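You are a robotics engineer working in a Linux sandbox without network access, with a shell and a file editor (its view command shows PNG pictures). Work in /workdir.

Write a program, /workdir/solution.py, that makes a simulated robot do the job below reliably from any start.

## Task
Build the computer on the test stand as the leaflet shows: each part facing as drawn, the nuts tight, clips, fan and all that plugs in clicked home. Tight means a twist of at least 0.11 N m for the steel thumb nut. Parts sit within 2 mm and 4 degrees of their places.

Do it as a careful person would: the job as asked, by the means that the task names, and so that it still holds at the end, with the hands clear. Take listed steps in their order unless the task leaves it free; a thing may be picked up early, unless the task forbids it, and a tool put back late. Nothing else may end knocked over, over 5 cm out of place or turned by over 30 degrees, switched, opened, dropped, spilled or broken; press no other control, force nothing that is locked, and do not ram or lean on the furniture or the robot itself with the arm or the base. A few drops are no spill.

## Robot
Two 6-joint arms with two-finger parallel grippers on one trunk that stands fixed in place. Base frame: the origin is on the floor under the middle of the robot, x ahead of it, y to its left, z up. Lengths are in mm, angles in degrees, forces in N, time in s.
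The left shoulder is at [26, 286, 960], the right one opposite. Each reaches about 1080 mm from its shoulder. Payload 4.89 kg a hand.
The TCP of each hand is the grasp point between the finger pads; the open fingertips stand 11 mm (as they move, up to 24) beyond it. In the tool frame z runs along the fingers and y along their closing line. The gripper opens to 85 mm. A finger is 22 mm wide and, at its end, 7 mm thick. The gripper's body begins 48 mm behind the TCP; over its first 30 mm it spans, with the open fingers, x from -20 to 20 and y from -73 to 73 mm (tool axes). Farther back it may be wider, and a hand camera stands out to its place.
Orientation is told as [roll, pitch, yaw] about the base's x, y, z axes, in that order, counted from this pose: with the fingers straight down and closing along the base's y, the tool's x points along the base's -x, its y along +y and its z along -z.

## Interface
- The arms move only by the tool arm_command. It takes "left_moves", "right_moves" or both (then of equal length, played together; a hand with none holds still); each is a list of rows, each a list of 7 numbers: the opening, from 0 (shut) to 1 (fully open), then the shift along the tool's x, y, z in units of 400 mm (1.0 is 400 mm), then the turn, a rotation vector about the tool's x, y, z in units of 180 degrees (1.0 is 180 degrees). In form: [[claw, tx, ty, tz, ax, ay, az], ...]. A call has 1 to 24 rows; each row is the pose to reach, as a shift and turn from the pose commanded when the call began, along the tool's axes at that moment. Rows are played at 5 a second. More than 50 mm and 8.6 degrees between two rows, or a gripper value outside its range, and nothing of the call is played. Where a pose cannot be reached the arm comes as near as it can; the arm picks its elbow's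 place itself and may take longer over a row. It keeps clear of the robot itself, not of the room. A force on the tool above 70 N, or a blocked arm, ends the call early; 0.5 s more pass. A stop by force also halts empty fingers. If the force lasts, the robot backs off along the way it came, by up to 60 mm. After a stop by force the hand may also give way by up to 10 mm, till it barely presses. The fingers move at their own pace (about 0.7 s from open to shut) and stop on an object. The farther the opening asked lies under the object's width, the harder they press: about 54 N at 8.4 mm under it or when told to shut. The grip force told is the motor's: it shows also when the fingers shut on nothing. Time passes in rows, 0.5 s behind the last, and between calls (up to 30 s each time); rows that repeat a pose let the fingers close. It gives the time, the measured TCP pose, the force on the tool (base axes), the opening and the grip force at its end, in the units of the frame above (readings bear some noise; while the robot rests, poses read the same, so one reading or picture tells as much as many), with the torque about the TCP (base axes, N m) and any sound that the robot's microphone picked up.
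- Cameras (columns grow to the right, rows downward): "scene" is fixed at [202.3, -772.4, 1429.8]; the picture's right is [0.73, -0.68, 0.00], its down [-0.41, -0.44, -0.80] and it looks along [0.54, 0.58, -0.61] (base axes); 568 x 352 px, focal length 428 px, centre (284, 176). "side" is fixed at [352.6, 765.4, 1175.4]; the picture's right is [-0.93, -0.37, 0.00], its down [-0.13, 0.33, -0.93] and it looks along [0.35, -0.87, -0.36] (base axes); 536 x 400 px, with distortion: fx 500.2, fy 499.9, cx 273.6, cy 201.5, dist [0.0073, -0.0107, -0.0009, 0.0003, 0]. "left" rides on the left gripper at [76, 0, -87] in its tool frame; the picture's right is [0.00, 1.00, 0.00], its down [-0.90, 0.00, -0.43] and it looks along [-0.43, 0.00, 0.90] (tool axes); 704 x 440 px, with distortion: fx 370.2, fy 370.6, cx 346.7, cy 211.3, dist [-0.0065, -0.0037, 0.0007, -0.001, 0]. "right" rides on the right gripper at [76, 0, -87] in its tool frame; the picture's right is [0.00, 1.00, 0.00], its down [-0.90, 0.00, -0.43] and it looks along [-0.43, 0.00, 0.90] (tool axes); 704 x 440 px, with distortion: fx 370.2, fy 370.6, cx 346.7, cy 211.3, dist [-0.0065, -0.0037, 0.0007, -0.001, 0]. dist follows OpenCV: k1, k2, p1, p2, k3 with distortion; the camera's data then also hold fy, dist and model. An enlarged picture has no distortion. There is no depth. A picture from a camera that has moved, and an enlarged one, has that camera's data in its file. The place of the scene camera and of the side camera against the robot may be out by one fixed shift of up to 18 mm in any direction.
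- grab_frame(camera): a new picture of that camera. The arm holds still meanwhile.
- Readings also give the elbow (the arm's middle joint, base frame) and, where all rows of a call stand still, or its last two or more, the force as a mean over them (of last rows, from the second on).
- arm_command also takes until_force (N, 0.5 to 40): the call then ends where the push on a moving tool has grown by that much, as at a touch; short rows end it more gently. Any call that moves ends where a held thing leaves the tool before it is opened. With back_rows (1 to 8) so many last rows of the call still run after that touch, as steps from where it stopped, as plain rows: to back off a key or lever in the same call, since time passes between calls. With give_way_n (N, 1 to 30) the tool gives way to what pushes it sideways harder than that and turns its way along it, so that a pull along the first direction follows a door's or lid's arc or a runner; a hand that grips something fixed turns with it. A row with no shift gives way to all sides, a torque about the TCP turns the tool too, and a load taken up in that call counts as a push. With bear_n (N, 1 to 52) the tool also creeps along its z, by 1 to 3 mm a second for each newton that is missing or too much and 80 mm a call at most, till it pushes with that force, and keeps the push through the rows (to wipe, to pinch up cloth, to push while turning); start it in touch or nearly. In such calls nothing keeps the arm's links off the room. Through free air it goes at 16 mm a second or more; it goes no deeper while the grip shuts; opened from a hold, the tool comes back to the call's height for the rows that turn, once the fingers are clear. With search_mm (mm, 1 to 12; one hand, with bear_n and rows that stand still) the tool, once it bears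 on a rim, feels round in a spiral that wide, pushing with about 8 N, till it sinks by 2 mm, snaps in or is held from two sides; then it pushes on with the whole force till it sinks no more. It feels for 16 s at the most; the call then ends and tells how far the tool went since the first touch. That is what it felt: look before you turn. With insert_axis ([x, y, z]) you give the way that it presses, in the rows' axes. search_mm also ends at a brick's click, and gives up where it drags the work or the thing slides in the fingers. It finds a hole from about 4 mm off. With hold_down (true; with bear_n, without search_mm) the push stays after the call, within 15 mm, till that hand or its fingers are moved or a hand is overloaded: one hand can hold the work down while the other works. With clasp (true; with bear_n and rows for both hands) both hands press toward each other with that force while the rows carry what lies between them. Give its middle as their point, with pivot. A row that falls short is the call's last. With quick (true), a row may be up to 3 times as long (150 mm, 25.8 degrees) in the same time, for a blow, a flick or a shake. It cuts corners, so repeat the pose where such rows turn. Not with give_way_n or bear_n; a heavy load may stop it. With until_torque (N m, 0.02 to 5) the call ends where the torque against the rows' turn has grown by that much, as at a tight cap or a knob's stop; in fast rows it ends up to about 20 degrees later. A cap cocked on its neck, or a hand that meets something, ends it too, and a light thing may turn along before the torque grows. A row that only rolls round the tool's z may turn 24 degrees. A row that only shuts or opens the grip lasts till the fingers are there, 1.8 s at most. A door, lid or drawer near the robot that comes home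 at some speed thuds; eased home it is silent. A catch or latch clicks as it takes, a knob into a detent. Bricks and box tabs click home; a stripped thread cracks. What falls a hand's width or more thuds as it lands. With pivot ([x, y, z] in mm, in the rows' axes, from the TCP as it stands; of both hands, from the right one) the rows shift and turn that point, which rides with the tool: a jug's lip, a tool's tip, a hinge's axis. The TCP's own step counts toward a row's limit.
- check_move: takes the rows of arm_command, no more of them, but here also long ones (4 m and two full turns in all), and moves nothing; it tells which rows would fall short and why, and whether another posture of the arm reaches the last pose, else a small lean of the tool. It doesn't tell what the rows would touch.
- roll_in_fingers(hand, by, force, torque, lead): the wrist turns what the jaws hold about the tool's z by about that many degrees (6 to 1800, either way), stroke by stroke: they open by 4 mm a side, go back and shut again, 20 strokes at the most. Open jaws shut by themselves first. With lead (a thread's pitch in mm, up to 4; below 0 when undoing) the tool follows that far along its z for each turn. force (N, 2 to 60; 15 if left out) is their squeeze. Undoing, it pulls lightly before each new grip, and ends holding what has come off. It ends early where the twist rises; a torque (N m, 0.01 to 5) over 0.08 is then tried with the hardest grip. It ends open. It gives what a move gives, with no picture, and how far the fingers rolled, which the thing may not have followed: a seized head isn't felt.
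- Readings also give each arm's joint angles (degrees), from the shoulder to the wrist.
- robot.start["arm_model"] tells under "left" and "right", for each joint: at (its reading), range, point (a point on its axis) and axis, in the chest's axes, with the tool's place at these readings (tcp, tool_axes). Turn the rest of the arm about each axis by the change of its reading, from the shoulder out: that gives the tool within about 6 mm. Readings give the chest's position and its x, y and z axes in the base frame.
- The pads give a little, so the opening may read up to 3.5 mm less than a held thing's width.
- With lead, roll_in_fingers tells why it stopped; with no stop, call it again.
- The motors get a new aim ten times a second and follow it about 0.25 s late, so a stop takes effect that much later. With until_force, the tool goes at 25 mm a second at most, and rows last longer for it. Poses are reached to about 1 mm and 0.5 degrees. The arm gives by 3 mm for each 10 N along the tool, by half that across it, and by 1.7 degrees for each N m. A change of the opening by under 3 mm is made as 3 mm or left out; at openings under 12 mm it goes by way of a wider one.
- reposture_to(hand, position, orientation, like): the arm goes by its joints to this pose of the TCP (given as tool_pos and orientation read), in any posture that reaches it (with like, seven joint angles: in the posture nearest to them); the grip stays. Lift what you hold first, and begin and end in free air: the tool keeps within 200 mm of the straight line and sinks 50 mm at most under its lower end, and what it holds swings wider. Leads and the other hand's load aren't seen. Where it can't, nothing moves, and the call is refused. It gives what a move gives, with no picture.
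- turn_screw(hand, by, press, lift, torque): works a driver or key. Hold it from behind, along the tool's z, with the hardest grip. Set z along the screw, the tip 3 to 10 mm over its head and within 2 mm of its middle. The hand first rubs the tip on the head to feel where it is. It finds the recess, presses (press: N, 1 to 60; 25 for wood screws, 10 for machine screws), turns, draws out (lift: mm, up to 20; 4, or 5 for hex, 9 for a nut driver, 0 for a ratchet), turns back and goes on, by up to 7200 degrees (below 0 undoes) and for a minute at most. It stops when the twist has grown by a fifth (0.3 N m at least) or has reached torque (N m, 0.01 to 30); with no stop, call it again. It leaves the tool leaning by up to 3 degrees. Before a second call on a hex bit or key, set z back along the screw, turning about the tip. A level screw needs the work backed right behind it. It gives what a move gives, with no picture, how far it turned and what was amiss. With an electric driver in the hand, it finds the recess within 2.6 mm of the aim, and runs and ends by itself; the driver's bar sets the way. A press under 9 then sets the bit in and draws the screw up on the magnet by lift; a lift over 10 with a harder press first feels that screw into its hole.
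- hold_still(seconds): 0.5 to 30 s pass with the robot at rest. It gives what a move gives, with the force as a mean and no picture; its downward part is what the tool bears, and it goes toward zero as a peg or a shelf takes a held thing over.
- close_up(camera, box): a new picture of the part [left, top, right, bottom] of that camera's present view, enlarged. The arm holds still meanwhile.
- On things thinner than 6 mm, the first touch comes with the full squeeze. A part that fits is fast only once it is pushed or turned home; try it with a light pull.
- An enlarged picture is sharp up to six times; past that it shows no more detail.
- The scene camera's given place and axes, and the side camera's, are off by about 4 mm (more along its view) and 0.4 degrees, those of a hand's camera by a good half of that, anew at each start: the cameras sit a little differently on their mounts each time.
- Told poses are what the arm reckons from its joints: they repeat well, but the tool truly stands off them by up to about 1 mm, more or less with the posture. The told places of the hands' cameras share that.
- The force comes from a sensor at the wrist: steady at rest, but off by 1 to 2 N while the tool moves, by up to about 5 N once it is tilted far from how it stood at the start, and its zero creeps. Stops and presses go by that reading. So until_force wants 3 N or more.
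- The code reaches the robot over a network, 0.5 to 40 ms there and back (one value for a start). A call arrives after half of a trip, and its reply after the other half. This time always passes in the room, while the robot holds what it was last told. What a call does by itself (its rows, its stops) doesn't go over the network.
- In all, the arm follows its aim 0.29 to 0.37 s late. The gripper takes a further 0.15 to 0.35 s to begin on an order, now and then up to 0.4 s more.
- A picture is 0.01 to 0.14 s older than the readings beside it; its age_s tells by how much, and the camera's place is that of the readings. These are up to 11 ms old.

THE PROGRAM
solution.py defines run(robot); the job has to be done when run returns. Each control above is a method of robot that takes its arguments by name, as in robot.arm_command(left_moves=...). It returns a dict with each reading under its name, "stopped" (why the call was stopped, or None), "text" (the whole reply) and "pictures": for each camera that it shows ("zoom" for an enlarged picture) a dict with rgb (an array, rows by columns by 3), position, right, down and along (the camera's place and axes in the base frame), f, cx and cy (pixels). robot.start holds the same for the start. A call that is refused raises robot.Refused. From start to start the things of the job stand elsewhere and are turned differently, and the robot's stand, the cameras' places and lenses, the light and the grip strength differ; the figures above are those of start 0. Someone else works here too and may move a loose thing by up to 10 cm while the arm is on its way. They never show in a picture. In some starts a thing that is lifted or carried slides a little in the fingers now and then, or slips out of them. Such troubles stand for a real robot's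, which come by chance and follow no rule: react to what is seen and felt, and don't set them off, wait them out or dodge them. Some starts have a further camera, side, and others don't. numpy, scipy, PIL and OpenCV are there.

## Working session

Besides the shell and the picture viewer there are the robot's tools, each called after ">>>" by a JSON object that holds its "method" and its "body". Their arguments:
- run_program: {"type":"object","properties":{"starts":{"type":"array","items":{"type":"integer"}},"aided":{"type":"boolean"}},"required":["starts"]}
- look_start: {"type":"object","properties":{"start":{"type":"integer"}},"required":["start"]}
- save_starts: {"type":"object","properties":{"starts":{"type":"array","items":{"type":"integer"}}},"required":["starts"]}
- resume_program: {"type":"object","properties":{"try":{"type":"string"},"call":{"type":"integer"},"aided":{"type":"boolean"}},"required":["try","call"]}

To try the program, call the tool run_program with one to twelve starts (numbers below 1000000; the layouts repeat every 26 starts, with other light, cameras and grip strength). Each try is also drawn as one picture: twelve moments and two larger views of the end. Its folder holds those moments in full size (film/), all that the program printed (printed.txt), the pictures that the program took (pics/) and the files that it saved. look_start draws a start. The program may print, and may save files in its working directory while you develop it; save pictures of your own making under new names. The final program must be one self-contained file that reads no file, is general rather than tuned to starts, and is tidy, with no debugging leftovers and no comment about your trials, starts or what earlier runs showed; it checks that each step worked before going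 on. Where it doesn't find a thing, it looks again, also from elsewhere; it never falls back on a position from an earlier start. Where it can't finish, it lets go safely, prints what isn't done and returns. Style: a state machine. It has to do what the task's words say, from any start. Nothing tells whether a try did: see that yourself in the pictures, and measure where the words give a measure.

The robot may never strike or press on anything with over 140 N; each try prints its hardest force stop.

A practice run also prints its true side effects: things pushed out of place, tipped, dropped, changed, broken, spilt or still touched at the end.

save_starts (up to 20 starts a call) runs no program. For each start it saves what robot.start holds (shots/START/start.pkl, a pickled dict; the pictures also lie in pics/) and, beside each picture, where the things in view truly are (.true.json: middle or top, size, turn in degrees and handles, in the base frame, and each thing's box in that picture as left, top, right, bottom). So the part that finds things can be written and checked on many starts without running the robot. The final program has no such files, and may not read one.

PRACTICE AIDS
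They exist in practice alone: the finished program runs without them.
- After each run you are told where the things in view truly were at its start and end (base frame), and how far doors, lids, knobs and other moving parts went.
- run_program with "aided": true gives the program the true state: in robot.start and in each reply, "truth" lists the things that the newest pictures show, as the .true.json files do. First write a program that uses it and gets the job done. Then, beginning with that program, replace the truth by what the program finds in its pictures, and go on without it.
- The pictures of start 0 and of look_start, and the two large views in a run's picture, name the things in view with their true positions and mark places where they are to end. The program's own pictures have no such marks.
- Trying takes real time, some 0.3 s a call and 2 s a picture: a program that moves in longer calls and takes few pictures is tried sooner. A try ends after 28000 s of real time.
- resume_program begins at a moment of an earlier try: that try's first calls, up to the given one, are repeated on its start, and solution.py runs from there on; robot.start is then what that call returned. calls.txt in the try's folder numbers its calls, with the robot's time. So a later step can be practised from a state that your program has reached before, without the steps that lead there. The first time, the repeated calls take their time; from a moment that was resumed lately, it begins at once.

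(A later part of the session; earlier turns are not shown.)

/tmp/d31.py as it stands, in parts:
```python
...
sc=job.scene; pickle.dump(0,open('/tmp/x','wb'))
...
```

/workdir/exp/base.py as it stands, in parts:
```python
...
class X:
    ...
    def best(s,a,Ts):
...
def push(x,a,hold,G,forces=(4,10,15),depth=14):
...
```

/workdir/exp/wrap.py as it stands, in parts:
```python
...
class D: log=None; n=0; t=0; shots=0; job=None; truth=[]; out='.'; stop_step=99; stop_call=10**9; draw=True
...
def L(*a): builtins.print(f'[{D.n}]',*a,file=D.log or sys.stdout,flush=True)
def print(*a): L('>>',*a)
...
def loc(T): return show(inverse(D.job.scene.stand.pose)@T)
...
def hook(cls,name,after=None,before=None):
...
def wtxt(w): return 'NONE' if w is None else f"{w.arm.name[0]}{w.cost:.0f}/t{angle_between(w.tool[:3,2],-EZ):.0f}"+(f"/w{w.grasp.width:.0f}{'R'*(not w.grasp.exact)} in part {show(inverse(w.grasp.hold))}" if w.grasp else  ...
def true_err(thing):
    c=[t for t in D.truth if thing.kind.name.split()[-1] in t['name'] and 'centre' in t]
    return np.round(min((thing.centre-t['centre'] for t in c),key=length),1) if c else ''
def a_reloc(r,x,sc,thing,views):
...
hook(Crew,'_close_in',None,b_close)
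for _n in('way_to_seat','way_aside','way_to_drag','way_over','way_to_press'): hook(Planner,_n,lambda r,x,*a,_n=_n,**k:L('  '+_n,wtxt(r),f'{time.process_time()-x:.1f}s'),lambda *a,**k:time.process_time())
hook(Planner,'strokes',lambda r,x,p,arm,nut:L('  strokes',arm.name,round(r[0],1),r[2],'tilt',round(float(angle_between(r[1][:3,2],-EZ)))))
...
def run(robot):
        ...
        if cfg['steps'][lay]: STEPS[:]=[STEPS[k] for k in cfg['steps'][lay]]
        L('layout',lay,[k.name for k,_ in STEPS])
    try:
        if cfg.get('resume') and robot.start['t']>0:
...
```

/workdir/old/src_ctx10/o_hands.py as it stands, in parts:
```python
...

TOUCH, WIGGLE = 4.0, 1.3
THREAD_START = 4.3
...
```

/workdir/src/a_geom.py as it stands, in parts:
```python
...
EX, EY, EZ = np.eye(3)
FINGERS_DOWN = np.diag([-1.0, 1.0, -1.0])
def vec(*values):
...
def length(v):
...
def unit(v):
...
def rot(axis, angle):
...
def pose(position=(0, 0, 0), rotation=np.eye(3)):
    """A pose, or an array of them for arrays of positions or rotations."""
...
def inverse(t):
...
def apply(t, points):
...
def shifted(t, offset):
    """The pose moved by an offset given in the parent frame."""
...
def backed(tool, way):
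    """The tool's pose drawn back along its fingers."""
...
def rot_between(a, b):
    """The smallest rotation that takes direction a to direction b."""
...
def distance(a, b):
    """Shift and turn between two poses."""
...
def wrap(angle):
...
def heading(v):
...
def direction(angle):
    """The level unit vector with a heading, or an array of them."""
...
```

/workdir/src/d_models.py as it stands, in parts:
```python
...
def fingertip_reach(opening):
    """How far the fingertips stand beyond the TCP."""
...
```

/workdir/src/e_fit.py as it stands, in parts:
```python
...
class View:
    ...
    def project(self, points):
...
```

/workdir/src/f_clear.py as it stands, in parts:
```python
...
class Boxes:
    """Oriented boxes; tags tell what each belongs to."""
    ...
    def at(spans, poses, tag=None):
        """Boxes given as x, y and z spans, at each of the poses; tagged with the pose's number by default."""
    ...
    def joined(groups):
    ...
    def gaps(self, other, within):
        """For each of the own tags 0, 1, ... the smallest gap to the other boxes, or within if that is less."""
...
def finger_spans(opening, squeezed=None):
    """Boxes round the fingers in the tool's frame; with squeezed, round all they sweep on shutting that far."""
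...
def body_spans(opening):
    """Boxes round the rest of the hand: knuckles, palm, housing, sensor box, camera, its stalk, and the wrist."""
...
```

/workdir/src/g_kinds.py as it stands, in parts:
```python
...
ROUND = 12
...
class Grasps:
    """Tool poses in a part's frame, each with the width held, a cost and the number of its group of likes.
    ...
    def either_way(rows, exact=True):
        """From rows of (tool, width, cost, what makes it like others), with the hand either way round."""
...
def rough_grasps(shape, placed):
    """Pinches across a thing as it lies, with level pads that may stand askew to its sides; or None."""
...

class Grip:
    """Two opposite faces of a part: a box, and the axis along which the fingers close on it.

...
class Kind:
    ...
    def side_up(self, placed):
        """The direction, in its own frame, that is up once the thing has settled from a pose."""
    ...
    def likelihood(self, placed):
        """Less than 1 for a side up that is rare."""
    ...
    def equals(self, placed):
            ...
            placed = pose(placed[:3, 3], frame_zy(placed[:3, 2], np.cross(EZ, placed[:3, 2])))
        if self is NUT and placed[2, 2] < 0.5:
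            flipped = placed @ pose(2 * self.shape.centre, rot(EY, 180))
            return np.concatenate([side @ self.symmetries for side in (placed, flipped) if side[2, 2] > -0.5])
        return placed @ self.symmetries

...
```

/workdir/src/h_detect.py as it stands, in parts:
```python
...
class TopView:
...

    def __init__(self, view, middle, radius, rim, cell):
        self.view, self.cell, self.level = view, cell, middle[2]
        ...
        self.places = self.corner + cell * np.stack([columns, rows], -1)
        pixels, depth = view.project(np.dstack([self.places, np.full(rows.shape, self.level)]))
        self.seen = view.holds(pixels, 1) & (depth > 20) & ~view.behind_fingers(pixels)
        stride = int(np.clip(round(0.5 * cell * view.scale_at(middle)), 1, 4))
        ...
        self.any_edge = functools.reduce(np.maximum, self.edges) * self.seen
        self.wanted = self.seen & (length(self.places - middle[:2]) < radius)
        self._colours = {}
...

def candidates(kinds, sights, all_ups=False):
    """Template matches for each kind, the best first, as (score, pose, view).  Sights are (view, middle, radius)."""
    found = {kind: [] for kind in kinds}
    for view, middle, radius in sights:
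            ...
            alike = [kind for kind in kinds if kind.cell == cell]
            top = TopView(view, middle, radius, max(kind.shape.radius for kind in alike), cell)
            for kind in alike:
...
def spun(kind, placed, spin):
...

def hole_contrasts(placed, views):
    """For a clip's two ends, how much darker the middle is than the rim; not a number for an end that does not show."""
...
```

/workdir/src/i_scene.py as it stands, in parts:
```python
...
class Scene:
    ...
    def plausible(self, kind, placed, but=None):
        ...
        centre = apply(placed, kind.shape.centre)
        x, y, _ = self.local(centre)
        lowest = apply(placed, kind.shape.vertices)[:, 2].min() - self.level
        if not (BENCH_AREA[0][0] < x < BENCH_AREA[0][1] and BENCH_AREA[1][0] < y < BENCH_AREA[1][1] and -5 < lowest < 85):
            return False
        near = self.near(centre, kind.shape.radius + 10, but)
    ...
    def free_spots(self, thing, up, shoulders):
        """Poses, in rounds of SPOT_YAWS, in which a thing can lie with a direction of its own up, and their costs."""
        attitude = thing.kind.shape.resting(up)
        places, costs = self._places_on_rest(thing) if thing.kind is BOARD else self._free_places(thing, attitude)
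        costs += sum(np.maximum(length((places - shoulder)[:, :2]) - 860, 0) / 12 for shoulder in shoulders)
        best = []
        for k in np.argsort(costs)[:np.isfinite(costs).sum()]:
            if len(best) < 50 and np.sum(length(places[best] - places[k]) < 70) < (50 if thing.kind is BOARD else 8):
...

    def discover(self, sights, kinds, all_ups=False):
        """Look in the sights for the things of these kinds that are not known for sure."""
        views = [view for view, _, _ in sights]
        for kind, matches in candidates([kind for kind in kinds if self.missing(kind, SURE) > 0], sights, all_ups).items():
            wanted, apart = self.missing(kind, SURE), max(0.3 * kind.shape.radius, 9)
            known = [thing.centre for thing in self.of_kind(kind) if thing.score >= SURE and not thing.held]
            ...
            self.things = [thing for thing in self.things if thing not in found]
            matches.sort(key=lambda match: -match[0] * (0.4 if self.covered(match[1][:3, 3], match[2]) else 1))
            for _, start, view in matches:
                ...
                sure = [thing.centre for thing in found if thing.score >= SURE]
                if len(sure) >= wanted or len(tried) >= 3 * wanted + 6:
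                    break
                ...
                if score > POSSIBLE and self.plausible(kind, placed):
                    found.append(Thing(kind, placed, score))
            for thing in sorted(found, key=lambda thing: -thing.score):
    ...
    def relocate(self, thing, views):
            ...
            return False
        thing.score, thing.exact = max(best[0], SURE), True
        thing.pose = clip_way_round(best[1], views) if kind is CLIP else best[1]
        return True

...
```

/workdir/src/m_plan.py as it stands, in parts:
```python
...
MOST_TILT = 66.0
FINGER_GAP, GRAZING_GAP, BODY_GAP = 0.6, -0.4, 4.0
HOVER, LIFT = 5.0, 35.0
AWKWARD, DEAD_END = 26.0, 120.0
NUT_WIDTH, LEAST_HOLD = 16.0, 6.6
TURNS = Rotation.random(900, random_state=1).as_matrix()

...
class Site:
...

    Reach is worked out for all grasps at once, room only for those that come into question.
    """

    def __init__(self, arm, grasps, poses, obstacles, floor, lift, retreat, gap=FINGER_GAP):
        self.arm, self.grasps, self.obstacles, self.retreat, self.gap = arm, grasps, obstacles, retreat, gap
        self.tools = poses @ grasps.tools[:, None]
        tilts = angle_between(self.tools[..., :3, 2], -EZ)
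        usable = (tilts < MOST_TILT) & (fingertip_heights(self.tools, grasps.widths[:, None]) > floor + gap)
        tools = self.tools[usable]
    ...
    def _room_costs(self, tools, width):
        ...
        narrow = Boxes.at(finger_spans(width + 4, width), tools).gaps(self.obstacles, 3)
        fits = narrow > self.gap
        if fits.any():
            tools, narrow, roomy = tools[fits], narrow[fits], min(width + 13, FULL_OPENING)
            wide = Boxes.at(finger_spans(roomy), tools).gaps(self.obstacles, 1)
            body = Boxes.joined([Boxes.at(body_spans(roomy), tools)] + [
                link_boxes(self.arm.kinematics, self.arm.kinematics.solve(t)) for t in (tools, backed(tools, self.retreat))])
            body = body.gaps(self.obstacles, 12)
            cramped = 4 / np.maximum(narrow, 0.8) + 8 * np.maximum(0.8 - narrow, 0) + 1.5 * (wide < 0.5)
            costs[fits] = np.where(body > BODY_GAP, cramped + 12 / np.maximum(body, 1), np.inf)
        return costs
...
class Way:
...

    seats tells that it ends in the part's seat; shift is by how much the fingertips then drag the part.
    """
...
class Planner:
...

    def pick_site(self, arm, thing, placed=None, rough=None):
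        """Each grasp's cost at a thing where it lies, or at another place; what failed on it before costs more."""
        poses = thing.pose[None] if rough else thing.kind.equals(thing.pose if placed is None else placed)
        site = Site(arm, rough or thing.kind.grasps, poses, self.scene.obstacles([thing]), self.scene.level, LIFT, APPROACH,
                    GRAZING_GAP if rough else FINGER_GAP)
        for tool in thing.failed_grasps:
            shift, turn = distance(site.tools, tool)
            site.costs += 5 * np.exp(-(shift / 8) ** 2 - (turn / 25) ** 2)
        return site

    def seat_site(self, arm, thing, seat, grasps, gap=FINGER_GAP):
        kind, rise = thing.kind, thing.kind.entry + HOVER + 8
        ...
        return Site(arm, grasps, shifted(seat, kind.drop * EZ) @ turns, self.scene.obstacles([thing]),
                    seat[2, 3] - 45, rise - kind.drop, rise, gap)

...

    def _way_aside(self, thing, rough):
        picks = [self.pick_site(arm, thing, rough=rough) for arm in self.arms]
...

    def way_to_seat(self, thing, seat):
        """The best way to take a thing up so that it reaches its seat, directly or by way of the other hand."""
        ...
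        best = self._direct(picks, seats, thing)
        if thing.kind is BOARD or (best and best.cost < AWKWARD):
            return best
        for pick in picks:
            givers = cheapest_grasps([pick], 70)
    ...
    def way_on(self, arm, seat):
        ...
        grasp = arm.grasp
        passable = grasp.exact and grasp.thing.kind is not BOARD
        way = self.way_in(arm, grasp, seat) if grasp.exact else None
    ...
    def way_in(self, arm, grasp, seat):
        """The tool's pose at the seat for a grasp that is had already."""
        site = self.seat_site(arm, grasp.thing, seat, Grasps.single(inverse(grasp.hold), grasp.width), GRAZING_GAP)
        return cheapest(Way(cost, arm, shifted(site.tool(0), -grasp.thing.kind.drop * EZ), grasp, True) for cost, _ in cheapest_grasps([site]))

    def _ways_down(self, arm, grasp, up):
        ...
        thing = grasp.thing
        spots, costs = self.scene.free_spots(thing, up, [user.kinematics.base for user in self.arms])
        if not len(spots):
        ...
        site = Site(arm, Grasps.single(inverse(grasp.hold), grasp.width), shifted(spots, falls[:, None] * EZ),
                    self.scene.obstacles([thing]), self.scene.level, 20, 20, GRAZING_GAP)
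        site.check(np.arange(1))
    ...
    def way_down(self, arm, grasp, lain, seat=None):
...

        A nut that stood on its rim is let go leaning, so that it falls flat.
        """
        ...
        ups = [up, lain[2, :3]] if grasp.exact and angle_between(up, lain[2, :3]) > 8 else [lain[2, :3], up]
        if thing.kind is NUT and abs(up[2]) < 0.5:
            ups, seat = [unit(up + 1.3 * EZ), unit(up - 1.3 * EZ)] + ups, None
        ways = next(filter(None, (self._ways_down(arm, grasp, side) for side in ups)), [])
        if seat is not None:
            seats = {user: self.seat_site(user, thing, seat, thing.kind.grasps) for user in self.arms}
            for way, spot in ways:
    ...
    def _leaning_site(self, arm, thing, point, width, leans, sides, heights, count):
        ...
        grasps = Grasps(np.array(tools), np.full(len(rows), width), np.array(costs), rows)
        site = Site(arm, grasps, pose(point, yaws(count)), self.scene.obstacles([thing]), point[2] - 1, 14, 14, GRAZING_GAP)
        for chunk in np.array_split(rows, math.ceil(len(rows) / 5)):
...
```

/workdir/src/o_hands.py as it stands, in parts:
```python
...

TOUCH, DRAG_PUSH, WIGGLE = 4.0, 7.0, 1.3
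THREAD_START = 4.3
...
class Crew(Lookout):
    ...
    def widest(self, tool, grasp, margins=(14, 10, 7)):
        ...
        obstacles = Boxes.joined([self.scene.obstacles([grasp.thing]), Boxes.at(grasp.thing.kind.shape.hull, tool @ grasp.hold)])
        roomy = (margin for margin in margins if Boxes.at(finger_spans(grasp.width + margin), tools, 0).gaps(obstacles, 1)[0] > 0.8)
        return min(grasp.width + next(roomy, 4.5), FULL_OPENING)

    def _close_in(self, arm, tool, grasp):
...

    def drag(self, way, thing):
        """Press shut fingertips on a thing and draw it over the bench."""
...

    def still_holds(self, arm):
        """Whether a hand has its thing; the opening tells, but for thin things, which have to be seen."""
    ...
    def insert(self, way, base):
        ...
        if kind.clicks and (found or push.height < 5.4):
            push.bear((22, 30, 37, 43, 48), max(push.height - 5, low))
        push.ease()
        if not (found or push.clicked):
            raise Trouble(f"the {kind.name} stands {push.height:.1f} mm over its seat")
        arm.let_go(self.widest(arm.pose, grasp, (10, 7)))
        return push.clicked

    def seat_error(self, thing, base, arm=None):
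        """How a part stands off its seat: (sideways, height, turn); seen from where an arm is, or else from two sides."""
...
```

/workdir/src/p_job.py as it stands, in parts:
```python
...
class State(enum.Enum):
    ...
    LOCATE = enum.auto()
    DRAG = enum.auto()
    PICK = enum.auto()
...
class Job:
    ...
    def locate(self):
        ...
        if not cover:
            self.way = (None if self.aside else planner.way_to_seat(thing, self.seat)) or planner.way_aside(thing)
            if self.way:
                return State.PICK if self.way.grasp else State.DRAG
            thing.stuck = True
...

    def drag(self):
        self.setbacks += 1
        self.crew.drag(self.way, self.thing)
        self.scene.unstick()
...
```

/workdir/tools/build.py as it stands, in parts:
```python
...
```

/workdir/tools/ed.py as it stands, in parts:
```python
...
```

View /workdir/v/a.png

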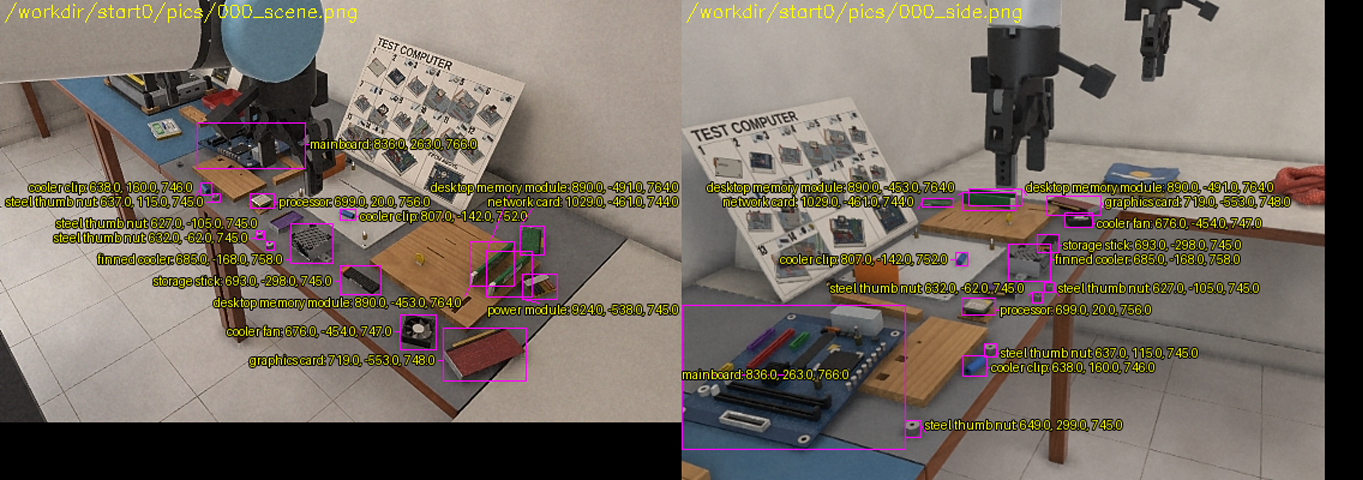

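```bash
cd /workdir; export OMP_NUM_THREADS=1; cat > /tmp/e1.py <<'E'
import sys; sys.path.insert(0,'tools')
from ed import *
# --- kinds
sub('g_kinds.py','''        if self is NUT and placed[2, 2] < 0.5:
            flipped = placed @ pose(2 * self.shape.centre, rot(EY, 180))
            return np.concatenate([side @ self.symmetries for side in (placed, flipped) if side[2, 2] > -0.5])
''','')
sub('g_kinds.py','''class Grip:
''','''def nudges(shape, placed):
    """Shut fingertips behind a thing that lies over the origin, ready to push it along x."""
    points = apply(placed, shape.wire)
    rear, height = points[np.abs(points[:, 1]) < 17, 0].min(), points[:, 2].max()
    rows = []
    for tilt, azimuth, roll in itertools.product((0, 12, 24, 34, 44), range(0, 360, 30), range(0, 180, 30)):
        axes = rot(direction(azimuth), tilt) @ rot(EZ, roll) @ FINGERS_DOWN
        (x_ahead, y_ahead, z_ahead), (x_up, y_up, z_up) = axes[0], axes[2]
        overhang = height * max(z_ahead / z_up, 0)
        tips = vec(rear - 2 - 11 * abs(x_ahead) - 12 * abs(y_ahead) - overhang, 0, 0.5 + 11 * abs(x_up) + 9 * abs(y_up))
        if tilt or not azimuth:
            rows.append((pose(tips - axes[:, 2] * fingertip_reach(0), axes), 0.0, 8 * (1 - abs(y_ahead)) + overhang / 2, len(rows)))
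    return Grasps.either_way(rows, exact=False)


class Grip:
''')
# --- detection
sub('h_detect.py','def __init__(self, view, middle, radius, rim, cell):','def __init__(self, view, middle, radius, rim, cell, shows):')
sub('h_detect.py','''        pixels, depth = view.project(np.dstack([self.places, np.full(rows.shape, self.level)]))
''','''        points = np.dstack([self.places, np.full(rows.shape, self.level)])
        pixels, depth = view.project(points)
''')
sub('h_detect.py','(length(self.places - middle[:2]) < radius)','(length(self.places - middle[:2]) < radius) & shows(view, points)')
sub('h_detect.py','''def candidates(kinds, sights, all_ups=False):
    """Template matches for each kind, the best first, as (score, pose, view).  Sights are (view, middle, radius)."""
''','''def candidates(kinds, sights, all_ups=False, shows=lambda view, points: True):
    """Template matches for each kind, the best first, as (score, pose, view).

    Sights are (view, middle, radius); shows tells which points are worth searching in a view.
    """
''')
sub('h_detect.py','for kind in alike), cell)','for kind in alike), cell, shows)')
sub('h_detect.py','''def hole_contrasts(''','''def nut_way_round(placed, axis):
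    """A nut's pose with its top toward an axis: its two faces look alike."""
    return placed if placed[:3, 2] @ axis >= 0 else spun(NUT, placed, rot(EY, 180))


def hole_contrasts(''')
sub('i_scene.py','''    def discover(self, sights, kinds, all_ups=False):
        """Look in the sights for the things of these kinds that are not known for sure."""
        views = [view for view, _, _ in sights]
        for kind, matches in candidates([kind for kind in kinds if self.missing(kind, SURE) > 0], sights, all_ups).items():
''','''    def on_bench(self, points):
        x, y, _ = np.moveaxis(self.local(points), -1, 0)
        return (BENCH_AREA[0][0] < x) & (x < BENCH_AREA[0][1]) & (BENCH_AREA[1][0] < y) & (y < BENCH_AREA[1][1])

    def shows(self, view, points):
        """Which points are on the bench and not hidden from a view by the leaflet."""
        eye, ends = (apply(inverse(self.leaflet.pose), place) for place in (view.position, points))
        crossing = eye + (ends - eye) * eye[2] / (eye[2] - ends[..., 2:])
        hidden = (eye[2] * ends[..., 2] < 0) & (np.abs(crossing[..., 0]) < 208) & (crossing[..., 1] > 10)
        return self.on_bench(points) & ~hidden

    def discover(self, sights, kinds, all_ups=False):
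        """Look in the sights for the things of these kinds that are not known for sure."""
        views, kinds = [view for view, _, _ in sights], [kind for kind in kinds if self.missing(kind, SURE) > 0]
        for kind, matches in candidates(kinds, sights, all_ups, self.shows).items():
''')
sub('i_scene.py','''        x, y, _ = self.local(centre)
        lowest = apply(placed, kind.shape.vertices)[:, 2].min() - self.level
        if not (BENCH_AREA[0][0] < x < BENCH_AREA[0][1] and BENCH_AREA[1][0] < y < BENCH_AREA[1][1] and -5 < lowest < 85):
''','''        lowest = apply(placed, kind.shape.vertices)[:, 2].min() - self.level
        if not (self.on_bench(centre) and -5 < lowest < 85):
''')
sub('i_scene.py','''-match[0] * (0.4 if self.covered(match[1][:3, 3], match[2]) else 1))''','''-match[0] * kind.likelihood(match[1]) * (0.4 if self.covered(match[1][:3, 3], match[2]) else 1))''')
sub('i_scene.py','len(tried) >= 3 * wanted + 6:','len(tried) >= 3 * wanted + (16 if all_ups else 6):')
sub('i_scene.py','found.append(Thing(kind, placed, score))','found.append(Thing(kind, nut_way_round(placed, EZ) if kind is NUT else placed, score))')
sub('i_scene.py','''        thing.score, thing.exact = max(best[0], SURE), True
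        thing.pose = clip_way_round(best[1], views) if kind is CLIP else best[1]
''','''        thing.score, thing.exact, placed = max(best[0], SURE), True, best[1]
        if kind is NUT:
            placed = nut_way_round(placed, thing.pose[:3, 2] + 0.1 * EZ)
        thing.pose = clip_way_round(placed, views) if kind is CLIP else placed
''')
# --- planner
sub('m_plan.py','''FINGER_GAP, GRAZING_GAP, BODY_GAP = 0.6, -0.4, 4.0
''','')
sub('m_plan.py','''TURNS = Rotation''','''# What is up as a nut is turned over in stages: it is stood on its rim, and then let go leaning, so that it falls flat.
NUT_STAGES = [unit(vec(1, 0, -0.2)), unit(vec(1, 0, 1.3))]
TURNS = Rotation''')
sub('m_plan.py','''    Reach is worked out for all grasps at once, room only for those that come into question.
    """

    def __init__(self, arm, grasps, poses, obstacles, floor, lift, retreat, gap=FINGER_GAP):
        self.arm, self.grasps, self.obstacles, self.retreat, self.gap = arm, grasps, obstacles, retreat, gap
''','''    Reach is worked out for all grasps at once, room only for those that come into question.
    At a tight site the fingers may graze things, and the hand makes do with less room.
    """

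    def __init__(self, arm, grasps, poses, obstacles, floor, lift, retreat, tight=False):
        self.arm, self.grasps, self.obstacles, self.retreat = arm, grasps, obstacles, retreat
        self.finger_gap, self.body_gap, self.spread = (-0.4, 1.0, 7.0) if tight else (0.6, 4.0, 13.0)
''')
sub('m_plan.py','> floor + gap)','> floor + self.finger_gap)')
sub('m_plan.py','fits = narrow > self.gap','fits = narrow > self.finger_gap')
sub('m_plan.py','''            tools, narrow, roomy = tools[fits], narrow[fits], min(width + 13, FULL_OPENING)
            wide = Boxes.at(finger_spans(roomy), tools).gaps(self.obstacles, 1)
            body = Boxes.joined([Boxes.at(body_spans(roomy), tools)] + [
''','''            tools, narrow = tools[fits], narrow[fits]
            wide = Boxes.at(finger_spans(min(width + 13, FULL_OPENING)), tools).gaps(self.obstacles, 1)
            body = Boxes.joined([Boxes.at(body_spans(min(width + self.spread, FULL_OPENING)), tools)] + [
''')
sub('m_plan.py','''1.5 * (wide < 0.5)
            costs[fits] = np.where(body > BODY_GAP, cramped''','''1.5 * (wide < 0.5) + 3 * np.maximum(4 - body, 0)
            costs[fits] = np.where(body > self.body_gap, cramped''')
sub('m_plan.py','shift is by how much the fingertips then drag the part.','shift is by how much the fingertips then push the part.')
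sub('m_plan.py','''    def pick_site(self, arm, thing, placed=None, rough=None):''','''    def pick_site(self, arm, thing, placed=None, tight=False, rough=None):''')
sub('m_plan.py','''self.scene.level, LIFT, APPROACH,
                    GRAZING_GAP if rough else FINGER_GAP)''','''self.scene.level,
                    LIFT / 2 if tight else LIFT, APPROACH, tight)''')
sub('m_plan.py','def seat_site(self, arm, thing, seat, grasps, gap=FINGER_GAP):','def seat_site(self, arm, thing, seat, grasps, tight=False):')
sub('m_plan.py','rise - kind.drop, rise, gap)','rise - kind.drop, rise, tight)')
sub('m_plan.py','grasp.width), GRAZING_GAP)\n        return cheapest(Way(cost, arm, shifted(site','grasp.width), True)\n        return cheapest(Way(cost, arm, shifted(site')
sub('m_plan.py','20, 20, GRAZING_GAP)','20, 20, True)')
sub('m_plan.py','14, 14, GRAZING_GAP)','14, 14, True)')
between('m_plan.py','    def _way_aside(self, thing, rough):','    def way_to_seat(','''    def _free_spots(self, thing, up):
        return self.scene.free_spots(thing, up, [arm.kinematics.base for arm in self.arms])

    def _way_aside(self, thing, tight=False, rough=None):
        picks = [self.pick_site(arm, thing, None, tight, rough) for arm in self.arms]
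        ways = [self._way(cost, site, row, thing) for site in picks for cost, row in cheapest_grasps([site], 10)]
        return next((way for way in sorted(ways, key=lambda way: way.cost) if self.way_down(way.arm, way.grasp, way.tool @ way.grasp.hold)), None)

    def way_aside(self, thing):
        """The best way to take a thing up in order to lay it on a free spot; if need be a tight or rough grasp, or a nudge."""
        way = self._way_aside(thing)
        if not (way and way.cost < AWKWARD):
            way = cheapest([way, self._way_aside(thing, True)])
        if thing.kind is BOARD or (way and way.cost < AWKWARD):
            return way
        rough = rough_grasps(thing.kind.shape, thing.pose)
        return cheapest([way, rough and self._way_aside(thing, True, rough), self.way_to_nudge(thing)])

    @staticmethod
    def _next_stage(thing, lain):
        """For a nut that is not upright, what is to be up when it is let go next, in a list."""
        return [up for up in NUT_STAGES if thing.kind is NUT and up[2] > lain[2, 2] + 0.45][:1]

    def way_to_turn(self, thing):
        """The best way to take up a nut that is not upright, so that it can be turned by a stage."""
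        ways = []
        for up, arm in itertools.product(self._next_stage(thing, thing.pose), self.arms):
            pick = self.pick_site(arm, thing)
            spots = shifted(self._free_spots(thing, up)[0].reshape(-1, SPOT_YAWS, 4, 4)[::9].reshape(-1, 4, 4), 3.5 * EZ)
            down = Site(arm, NUT.grasps, spots, self.scene.obstacles([thing]), self.scene.level, 20, 20)
            ways += [self._way(cost, pick, row, thing) for cost, row in cheapest_grasps([pick, down])]
        return cheapest(ways)

    def _free_shifts(self, thing):
        """The shifts over the bench in which a thing meets nothing, as (what they and the pick after them cost, shift)."""
        obstacles = self.scene.obstacles([thing])

        def room(shift):
            path = shifted(thing.pose, np.linspace(0, 1, 16)[:, None] * shift + 2 * EZ)
            return Boxes.at(thing.kind.shape.hull, path, 0).gaps(obstacles, 2)[0]

        ways = direction(heading(self.scene.stand.pose[:3, 0]) + np.arange(0, 360, 22.5))
        for shift in np.concatenate([25 * ways, 50 * ways, 85 * ways]):
            place = self.scene.local(thing.centre + shift)
            if room(shift) > room(0 * shift) - 1 and all(low < x < high for x, (low, high) in zip(place, FREE_BENCH[:2])):
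                picks = [self.pick_site(arm, thing, shifted(thing.pose, shift)) for arm in self.arms]
                yield min([cost for site in picks for cost, _ in cheapest_grasps([site])] + [60]) + length(shift) / 20, shift

    def way_to_nudge(self, thing):
        """The best way to push a thing, with shut fingertips, to where a hand gets at it more easily."""
        foot = thing.centre * (1, 1, 0) + apply(thing.pose, thing.kind.shape.vertices)[:, 2].min() * EZ
        obstacles, ways = self.scene.obstacles([thing]), []
        for onward, shift in sorted(self._free_shifts(thing), key=lambda choice: choice[0]):
            if ways and onward / 2 + 10 > cheapest(ways).cost:
                break
            frame = pose(foot, rot(EZ, heading(shift)))
            pushers, stroke = nudges(thing.kind.shape, inverse(frame) @ thing.pose), shift + 4 * unit(shift)
            for arm in self.arms:
                sites = [Site(arm, pushers, shifted(frame, share * stroke)[None], obstacles, foot[2], 0, 25, True) for share in (0, 0.33, 0.67, 1)]
                sites[0].costs += 6 * self._failures(sites[0], thing)
                ways += [Way(6 + onward / 2 + cost / 4, arm, sites[0].tool(row), None, shift=stroke) for cost, row in cheapest_grasps(sites)]
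        return cheapest(ways)

''')
sub('m_plan.py','''        for tool in thing.failed_grasps:
            shift, turn = distance(site.tools, tool)
            site.costs += 5 * np.exp(-(shift / 8) ** 2 - (turn / 25) ** 2)
        return site
''','''        site.costs += self._failures(site, thing)
        return site

    @staticmethod
    def _failures(site, thing):
        """What likeness to the grasps that have failed on a thing costs at a site."""
        misses = [distance(site.tools, tool) for tool in thing.failed_grasps]
        return sum(5 * np.exp(-(shift / 8) ** 2 - (turn / 25) ** 2) for shift, turn in misses)
''')
sub('m_plan.py','''        if thing.kind is BOARD or (best and best.cost < AWKWARD):
            return best
        for pick in picks:''','''        if thing.kind in (BOARD, NUT) or (best and best.cost < AWKWARD):
            return best
        for pick in picks:''')
sub('m_plan.py','grasp.exact and grasp.thing.kind is not BOARD','grasp.exact and grasp.thing.kind not in (BOARD, NUT)')
sub('m_plan.py','spots, costs = self.scene.free_spots(thing, up, [user.kinematics.base for user in self.arms])','spots, costs = self._free_spots(thing, up)')
sub('m_plan.py','''A nut that stood on its rim is let go leaning, so that it falls flat.''','''A nut that is not upright is turned by a stage, if its grasp allows that.''')
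sub('m_plan.py','''        if thing.kind is NUT and abs(up[2]) < 0.5:
            ups, seat = [unit(up + 1.3 * EZ), unit(up - 1.3 * EZ)] + ups, None
        ways = next(filter(None, (self._ways_down(arm, grasp, side) for side in ups)), [])
        if seat is not None:
''','''        stage = self._next_stage(thing, lain)
        ways = next(filter(None, (self._ways_down(arm, grasp, side) for side in stage + ups)), [])
        if seat is not None and not stage:
''')
# --- hands
sub('o_hands.py','TOUCH, DRAG_PUSH, WIGGLE = 4.0, 7.0, 1.3','TOUCH, WIGGLE = 4.0, 1.3')
sub('o_hands.py','''        roomy = (margin for margin in margins if Boxes.at(finger_spans(grasp.width + margin), tools, 0).gaps(obstacles, 1)[0] > 0.8)
        return min(grasp.width + next(roomy, 4.5), FULL_OPENING)
''','''        openings = np.minimum(grasp.width + vec(*margins), FULL_OPENING)
        roomy = (opening for opening in openings if Boxes.at(finger_spans(opening), tools, 0).gaps(obstacles, 1)[0] > 0.8
                 and Boxes.at(body_spans(opening), tools, 0).gaps(self.scene.obstacles([grasp.thing]), 3)[0] > 2)
        return next(roomy, min(grasp.width + 4.5, FULL_OPENING))
''')
between('o_hands.py','    def drag(self, way, thing):','    def still_holds(','''    def nudge(self, way, thing):
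        """Set shut fingertips down behind a thing and push it over the bench."""
        arm = way.arm
        thing.failed_grasps.append(way.tool)
        self.travel(arm, backed(way.tool, 25), 0)
        arm.settle(backed(way.tool, 22))
        if arm.feel(backed(way.tool, -0.5), TOUCH, 3):
            arm.follow([shifted(arm.pose, EZ)] * 2)
        start = arm.aim
        arm.feel(shifted(start, way.shift), 12)
        way_gone = (arm.pose[:3, 3] - start[:3, 3]) @ unit(way.shift)
        thing.pose, thing.exact = shifted(thing.pose, max(way_gone - 4, 0) * unit(way.shift)), False
        arm.draw_back(-unit(way.shift), 4)
        arm.draw_back(-arm.aim[:3, 2], 25)

''')
sub('o_hands.py','''            push.bear((22, 30, 37, 43, 48), max(push.height - 5, low))
        push.ease()
''','''            push.bear((22, 30, 37, 43, 48), max(push.height - 5, low))
        if kind is NUT and found:
            push.bear((9,), -THREAD_START / 2)
        push.ease()
        if kind is NUT and push.height < -THREAD_START / 2:
            grasp.hold, grasp.thing.pose = (spun(NUT, placed, rot(EY, 180)) for placed in (grasp.hold, arm.held_pose))
            raise Trouble("the nut slides over the thread, so it is upside down")
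''')
sub('p_job.py','DRAG = enum','NUDGE = enum')
sub('p_job.py','''            self.way = (None if self.aside else planner.way_to_seat(thing, self.seat)) or planner.way_aside(thing)
''','''            self.way = None if self.aside else planner.way_to_turn(thing) or planner.way_to_seat(thing, self.seat)
            self.way = self.way or planner.way_aside(thing)
''')
sub('p_job.py','State.DRAG','State.NUDGE')
sub('p_job.py','def drag(self):','def nudge(self):')
sub('p_job.py','self.crew.drag(','self.crew.nudge(')
E
python /tmp/e1.py; sed -i "s/'way_to_drag'/'way_to_nudge','way_to_turn'/; s/lambda r,x,\*a,_n=_n,\*\*k:L(/lambda r,x,*a,_n=_n,**k:(r or _n!='way_to_turn') and L(/" exp/wrap.py; grep -n "GRAZING_GAP\|FINGER_GAP\|BODY_GAP\|DRAG" src/*.py
cat > /tmp/why3.py <<'E'
import sys; sys.path.insert(0,'/workdir/tools')
from ck import *
for run,call in (('037_start26',966),('037_start33',128),('037_start32',840)):
    job,st=ck(run,call-1,'locate'); th=job.thing; job.crew.locate(th); P=job.crew.planner; sc=job.scene
    w=P.way_aside(th); w=P.way_to_nudge(th)
    if w: print(loc(w.tool),np.round(sc.stand.pose[:3,:3].T@w.shift), 'z',np.round(sc.stand.pose[:3,:3].T@w.tool[:3,2],2))
job,st=ck('037_start29',274,'locate'); th=job.thing; job.crew.locate(th); P=job.crew.planner
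th.pose=spun(NUT,th.pose,rot(EY,180))
for k in range(3):
    w=P.way_to_turn(th)
    if not w: break
    t0=time.time(); d=P.way_down(w.arm,w.grasp,w.tool@w.grasp.hold,job.seat); p=d.tool@d.grasp.hold; print(wtxt(d),loc(p),p[2,:3].round(2),'low',apply(p,NUT.shape.vertices)[:,2].min()-job.scene.level,time.time()-t0)
    up=NUT.side_up(p); R_=rot_between(p[:3,:3]@up,EZ)@p[:3,:3]; c=apply(p,NUT.shape.centre); q=pose(c-R_@NUT.shape.centre,R_); th.pose=shifted(q,EZ*(job.scene.level-apply(q,NUT.shape.vertices)[:,2].min()))
E
python /tmp/why3.py 2>&1 | cut -c1-200; python /tmp/d31.py 2>&1 | cut -c1-170 | grep "NEAR\|discov"
```

```text
[965]   relocate beeper True 0.64 [-153.6  104.3    8.3][101.9 -72.6  76.5] moved [ 0.7 -0.3  0.5] err 
[965]   way_to_nudge l22/t34 shift [-89.   0.   0.] 3.2s
[965]   way_aside l22/t40/w16R in part [17.  11.  -1.6][-34.   40.8 171.6] 4.1s
[965]   way_to_nudge l22/t34 shift [-89.   0.   0.] 3.2s
[-151.6  119.6   28.9][149.7  16.2 175.6] [  0. -89.   0.] z [ 0.3  0.5 -0.8]
[127]   relocate beeper True 0.53 [-88.5  35.4  11.8][ 95.8 -75.5  24.4] moved [ 0.6 -1.   0.2] err 
[127]   way_to_nudge r30/t12 shift [-54.   -0.1  -0. ] 7.3s
[127]   way_aside r20/t40/w14R in part [24.8  5.1 23.7][ 166.7  -50.7 -155.5] 7.9s
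[127]   way_to_nudge r30/t12 shift [-54.   -0.1  -0. ] 7.7s
[-81.6  48.   31.9][ 169.6   -6.  -179.5] [ -0. -54.   0.] z [-0.1  0.2 -1. ]
[839]   relocate power module True 0.58 [282.  226.6   6.8][ 177.4  -84.5 -103.1] moved [ 0.3  0.1 -0. ] err 
[839]   way_to_nudge r28/t24 shift [ 11.1 -26.8   0. ] 1.2s
[839]   way_aside r22/t30/w56R in part [22.  -1.9 14.8][ 132.5  -56.7 -139.9] 2.2s
[839]   way_to_nudge r28/t24 shift [ 11.1 -26.8   0. ] 1.2s
[234.8 180.4  27.8][-158.9   11.7   -5.3] [27. 11.  0.] z [-0.2  0.4 -0.9]
[274]   relocate thumb nut True 0.70 [-207.7 -200.3   12.5][-0.1 -0.1 94.2] moved [ 0.  -0.3 -0.3] err 
[274]   way_to_turn l20/t20/w16 in part [  8.5   0.  -18.5][  0. -20.   0.] 1.7s
l21/t59/w16 in part [  8.5   0.  -18.5][  0. -20.   0.] [ -90.3 -230.7   10.3][180.  -78.7 120. ] [ 1.   0.  -0.2] low 0.5215929233552288 0.03934621810913086
[274]   way_to_turn l14/t20/w16 in part [21.5  0.  12.8][-180.   70.    0.] 1.1s
l9/t32/w16 in part [21.5  0.  12.8][-180.   70.    0.] [-208.9 -189.8   18.1][  0.  -37.6 150. ] [0.6 0.  0.8] low 13.207366164078735 0.03530097007751465
[134]   discovered [('thumb nut', 0.47, [50, 39, 12])] missing []
   31 0.43 [49. 39.  6.] flat -> 0.48 [48.7 40.1  6.5][ 2.4 -2.3 89.9] False NEAR
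```

>>> {"method": "save_starts", "body": {"starts": [26,29,31,32,33]}}

```text
shots/26: start.pkl, pics/000_scene.true.json, pics/000_right.true.json, pics/000_left.true.json, pics/000_side.true.json
shots/29: start.pkl, pics/000_scene.true.json, pics/000_right.true.json, pics/000_left.true.json, pics/000_side.true.json
shots/31: start.pkl, pics/000_scene.true.json, pics/000_right.true.json, pics/000_left.true.json, pics/000_side.true.json
shots/32: start.pkl, pics/000_scene.true.json, pics/000_right.true.json, pics/000_left.true.json, pics/000_side.true.json
shots/33: start.pkl, pics/000_scene.true.json, pics/000_right.true.json, pics/000_left.true.json, pics/000_side.true.json
```

```bash
cd /workdir; export OMP_NUM_THREADS=1; cat > /tmp/e2.py <<'E'
import sys; sys.path.insert(0,'tools')
from ed import *
sub('i_scene.py','''        best = []
        for k in np.argsort(costs)''','''        if thing.kind.turns == ROUND and abs(up[2]) < 0.5:
            costs += np.maximum(FREE_BENCH[1][0] + 50 - self.local(places)[:, 1], 0) / 8
        best = []
        for k in np.argsort(costs)''')
sub('i_scene.py','''can lie with a direction of its own up, and their costs."""''','''can lie with a direction of its own up, and their costs.

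        Spots cost more where only one arm reaches them, and near the bench's edge for what may roll.
        """''')
s=open('exp/wrap.py').read()
s=s.replace("""    return np.round(min((thing.centre-t['centre'] for t in c),key=length),1) if c else ''""","""    t=min(c,key=lambda t:length(thing.centre-t['centre']),default=None)
    return f"{np.round(thing.centre-t['centre'],1)} tilt {t.get('tilt')}" if c else ''""")
s=s.replace("""        L('layout',lay,[k.name for k,_ in STEPS])
""","""        L('layout',lay,[k.name for k,_ in STEPS]); D.lay=lay
    if cfg.get('pre'): exec(open('/workdir/exp/'+cfg['pre']).read(),globals())
""")
open('exp/wrap.py','w').write(s)
E
python /tmp/e2.py; cat > exp/pre1.py <<'E'
if D.lay in (26,32,33):
    _wa=Planner._way_aside
    Planner._way_aside=lambda s,thing,tight=False,rough=None: None if tight and len(thing.failed_grasps)<3 else _wa(s,thing,tight,rough)
if D.lay in (0,9):
    def _flip(r,x,c,thing):
        if thing.kind is NUT and D.job.step==1 and not getattr(D,'flipped',0): D.flipped=1; thing.pose=spun(NUT,thing.pose,rot(EY,180)); L('FLIPPED')
    hook(Lookout,'locate',_flip)
E
cat > cfg.py <<'E'
stop_step=99
steps={26:[0,17],32:[0,13],33:[0],31:[0],0:[0,1],9:[0,1],3:[0,1,2,3,4],25:[0,1,2,3,4],16:[0,1,2,3,4]}
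pre='pre1.py'
E
python tools/build.py exp/wrap.py; python -c "
import json,glob
print([t for t in json.load(open('/workdir/shots/3/pics/000_scene.true.json')) if 'nut' in t['name']][:4])"
```

```text
3280 lines
Traceback (most recent call last):
  File "<string>", line 3, in <module>
    print([t for t in json.load(open('/workdir/shots/3/pics/000_scene.true.json')) if 'nut' in t['name']][:4])
                                                                                               ~^^^^^^^^
TypeError: string indices must be integers, not 'str'
```

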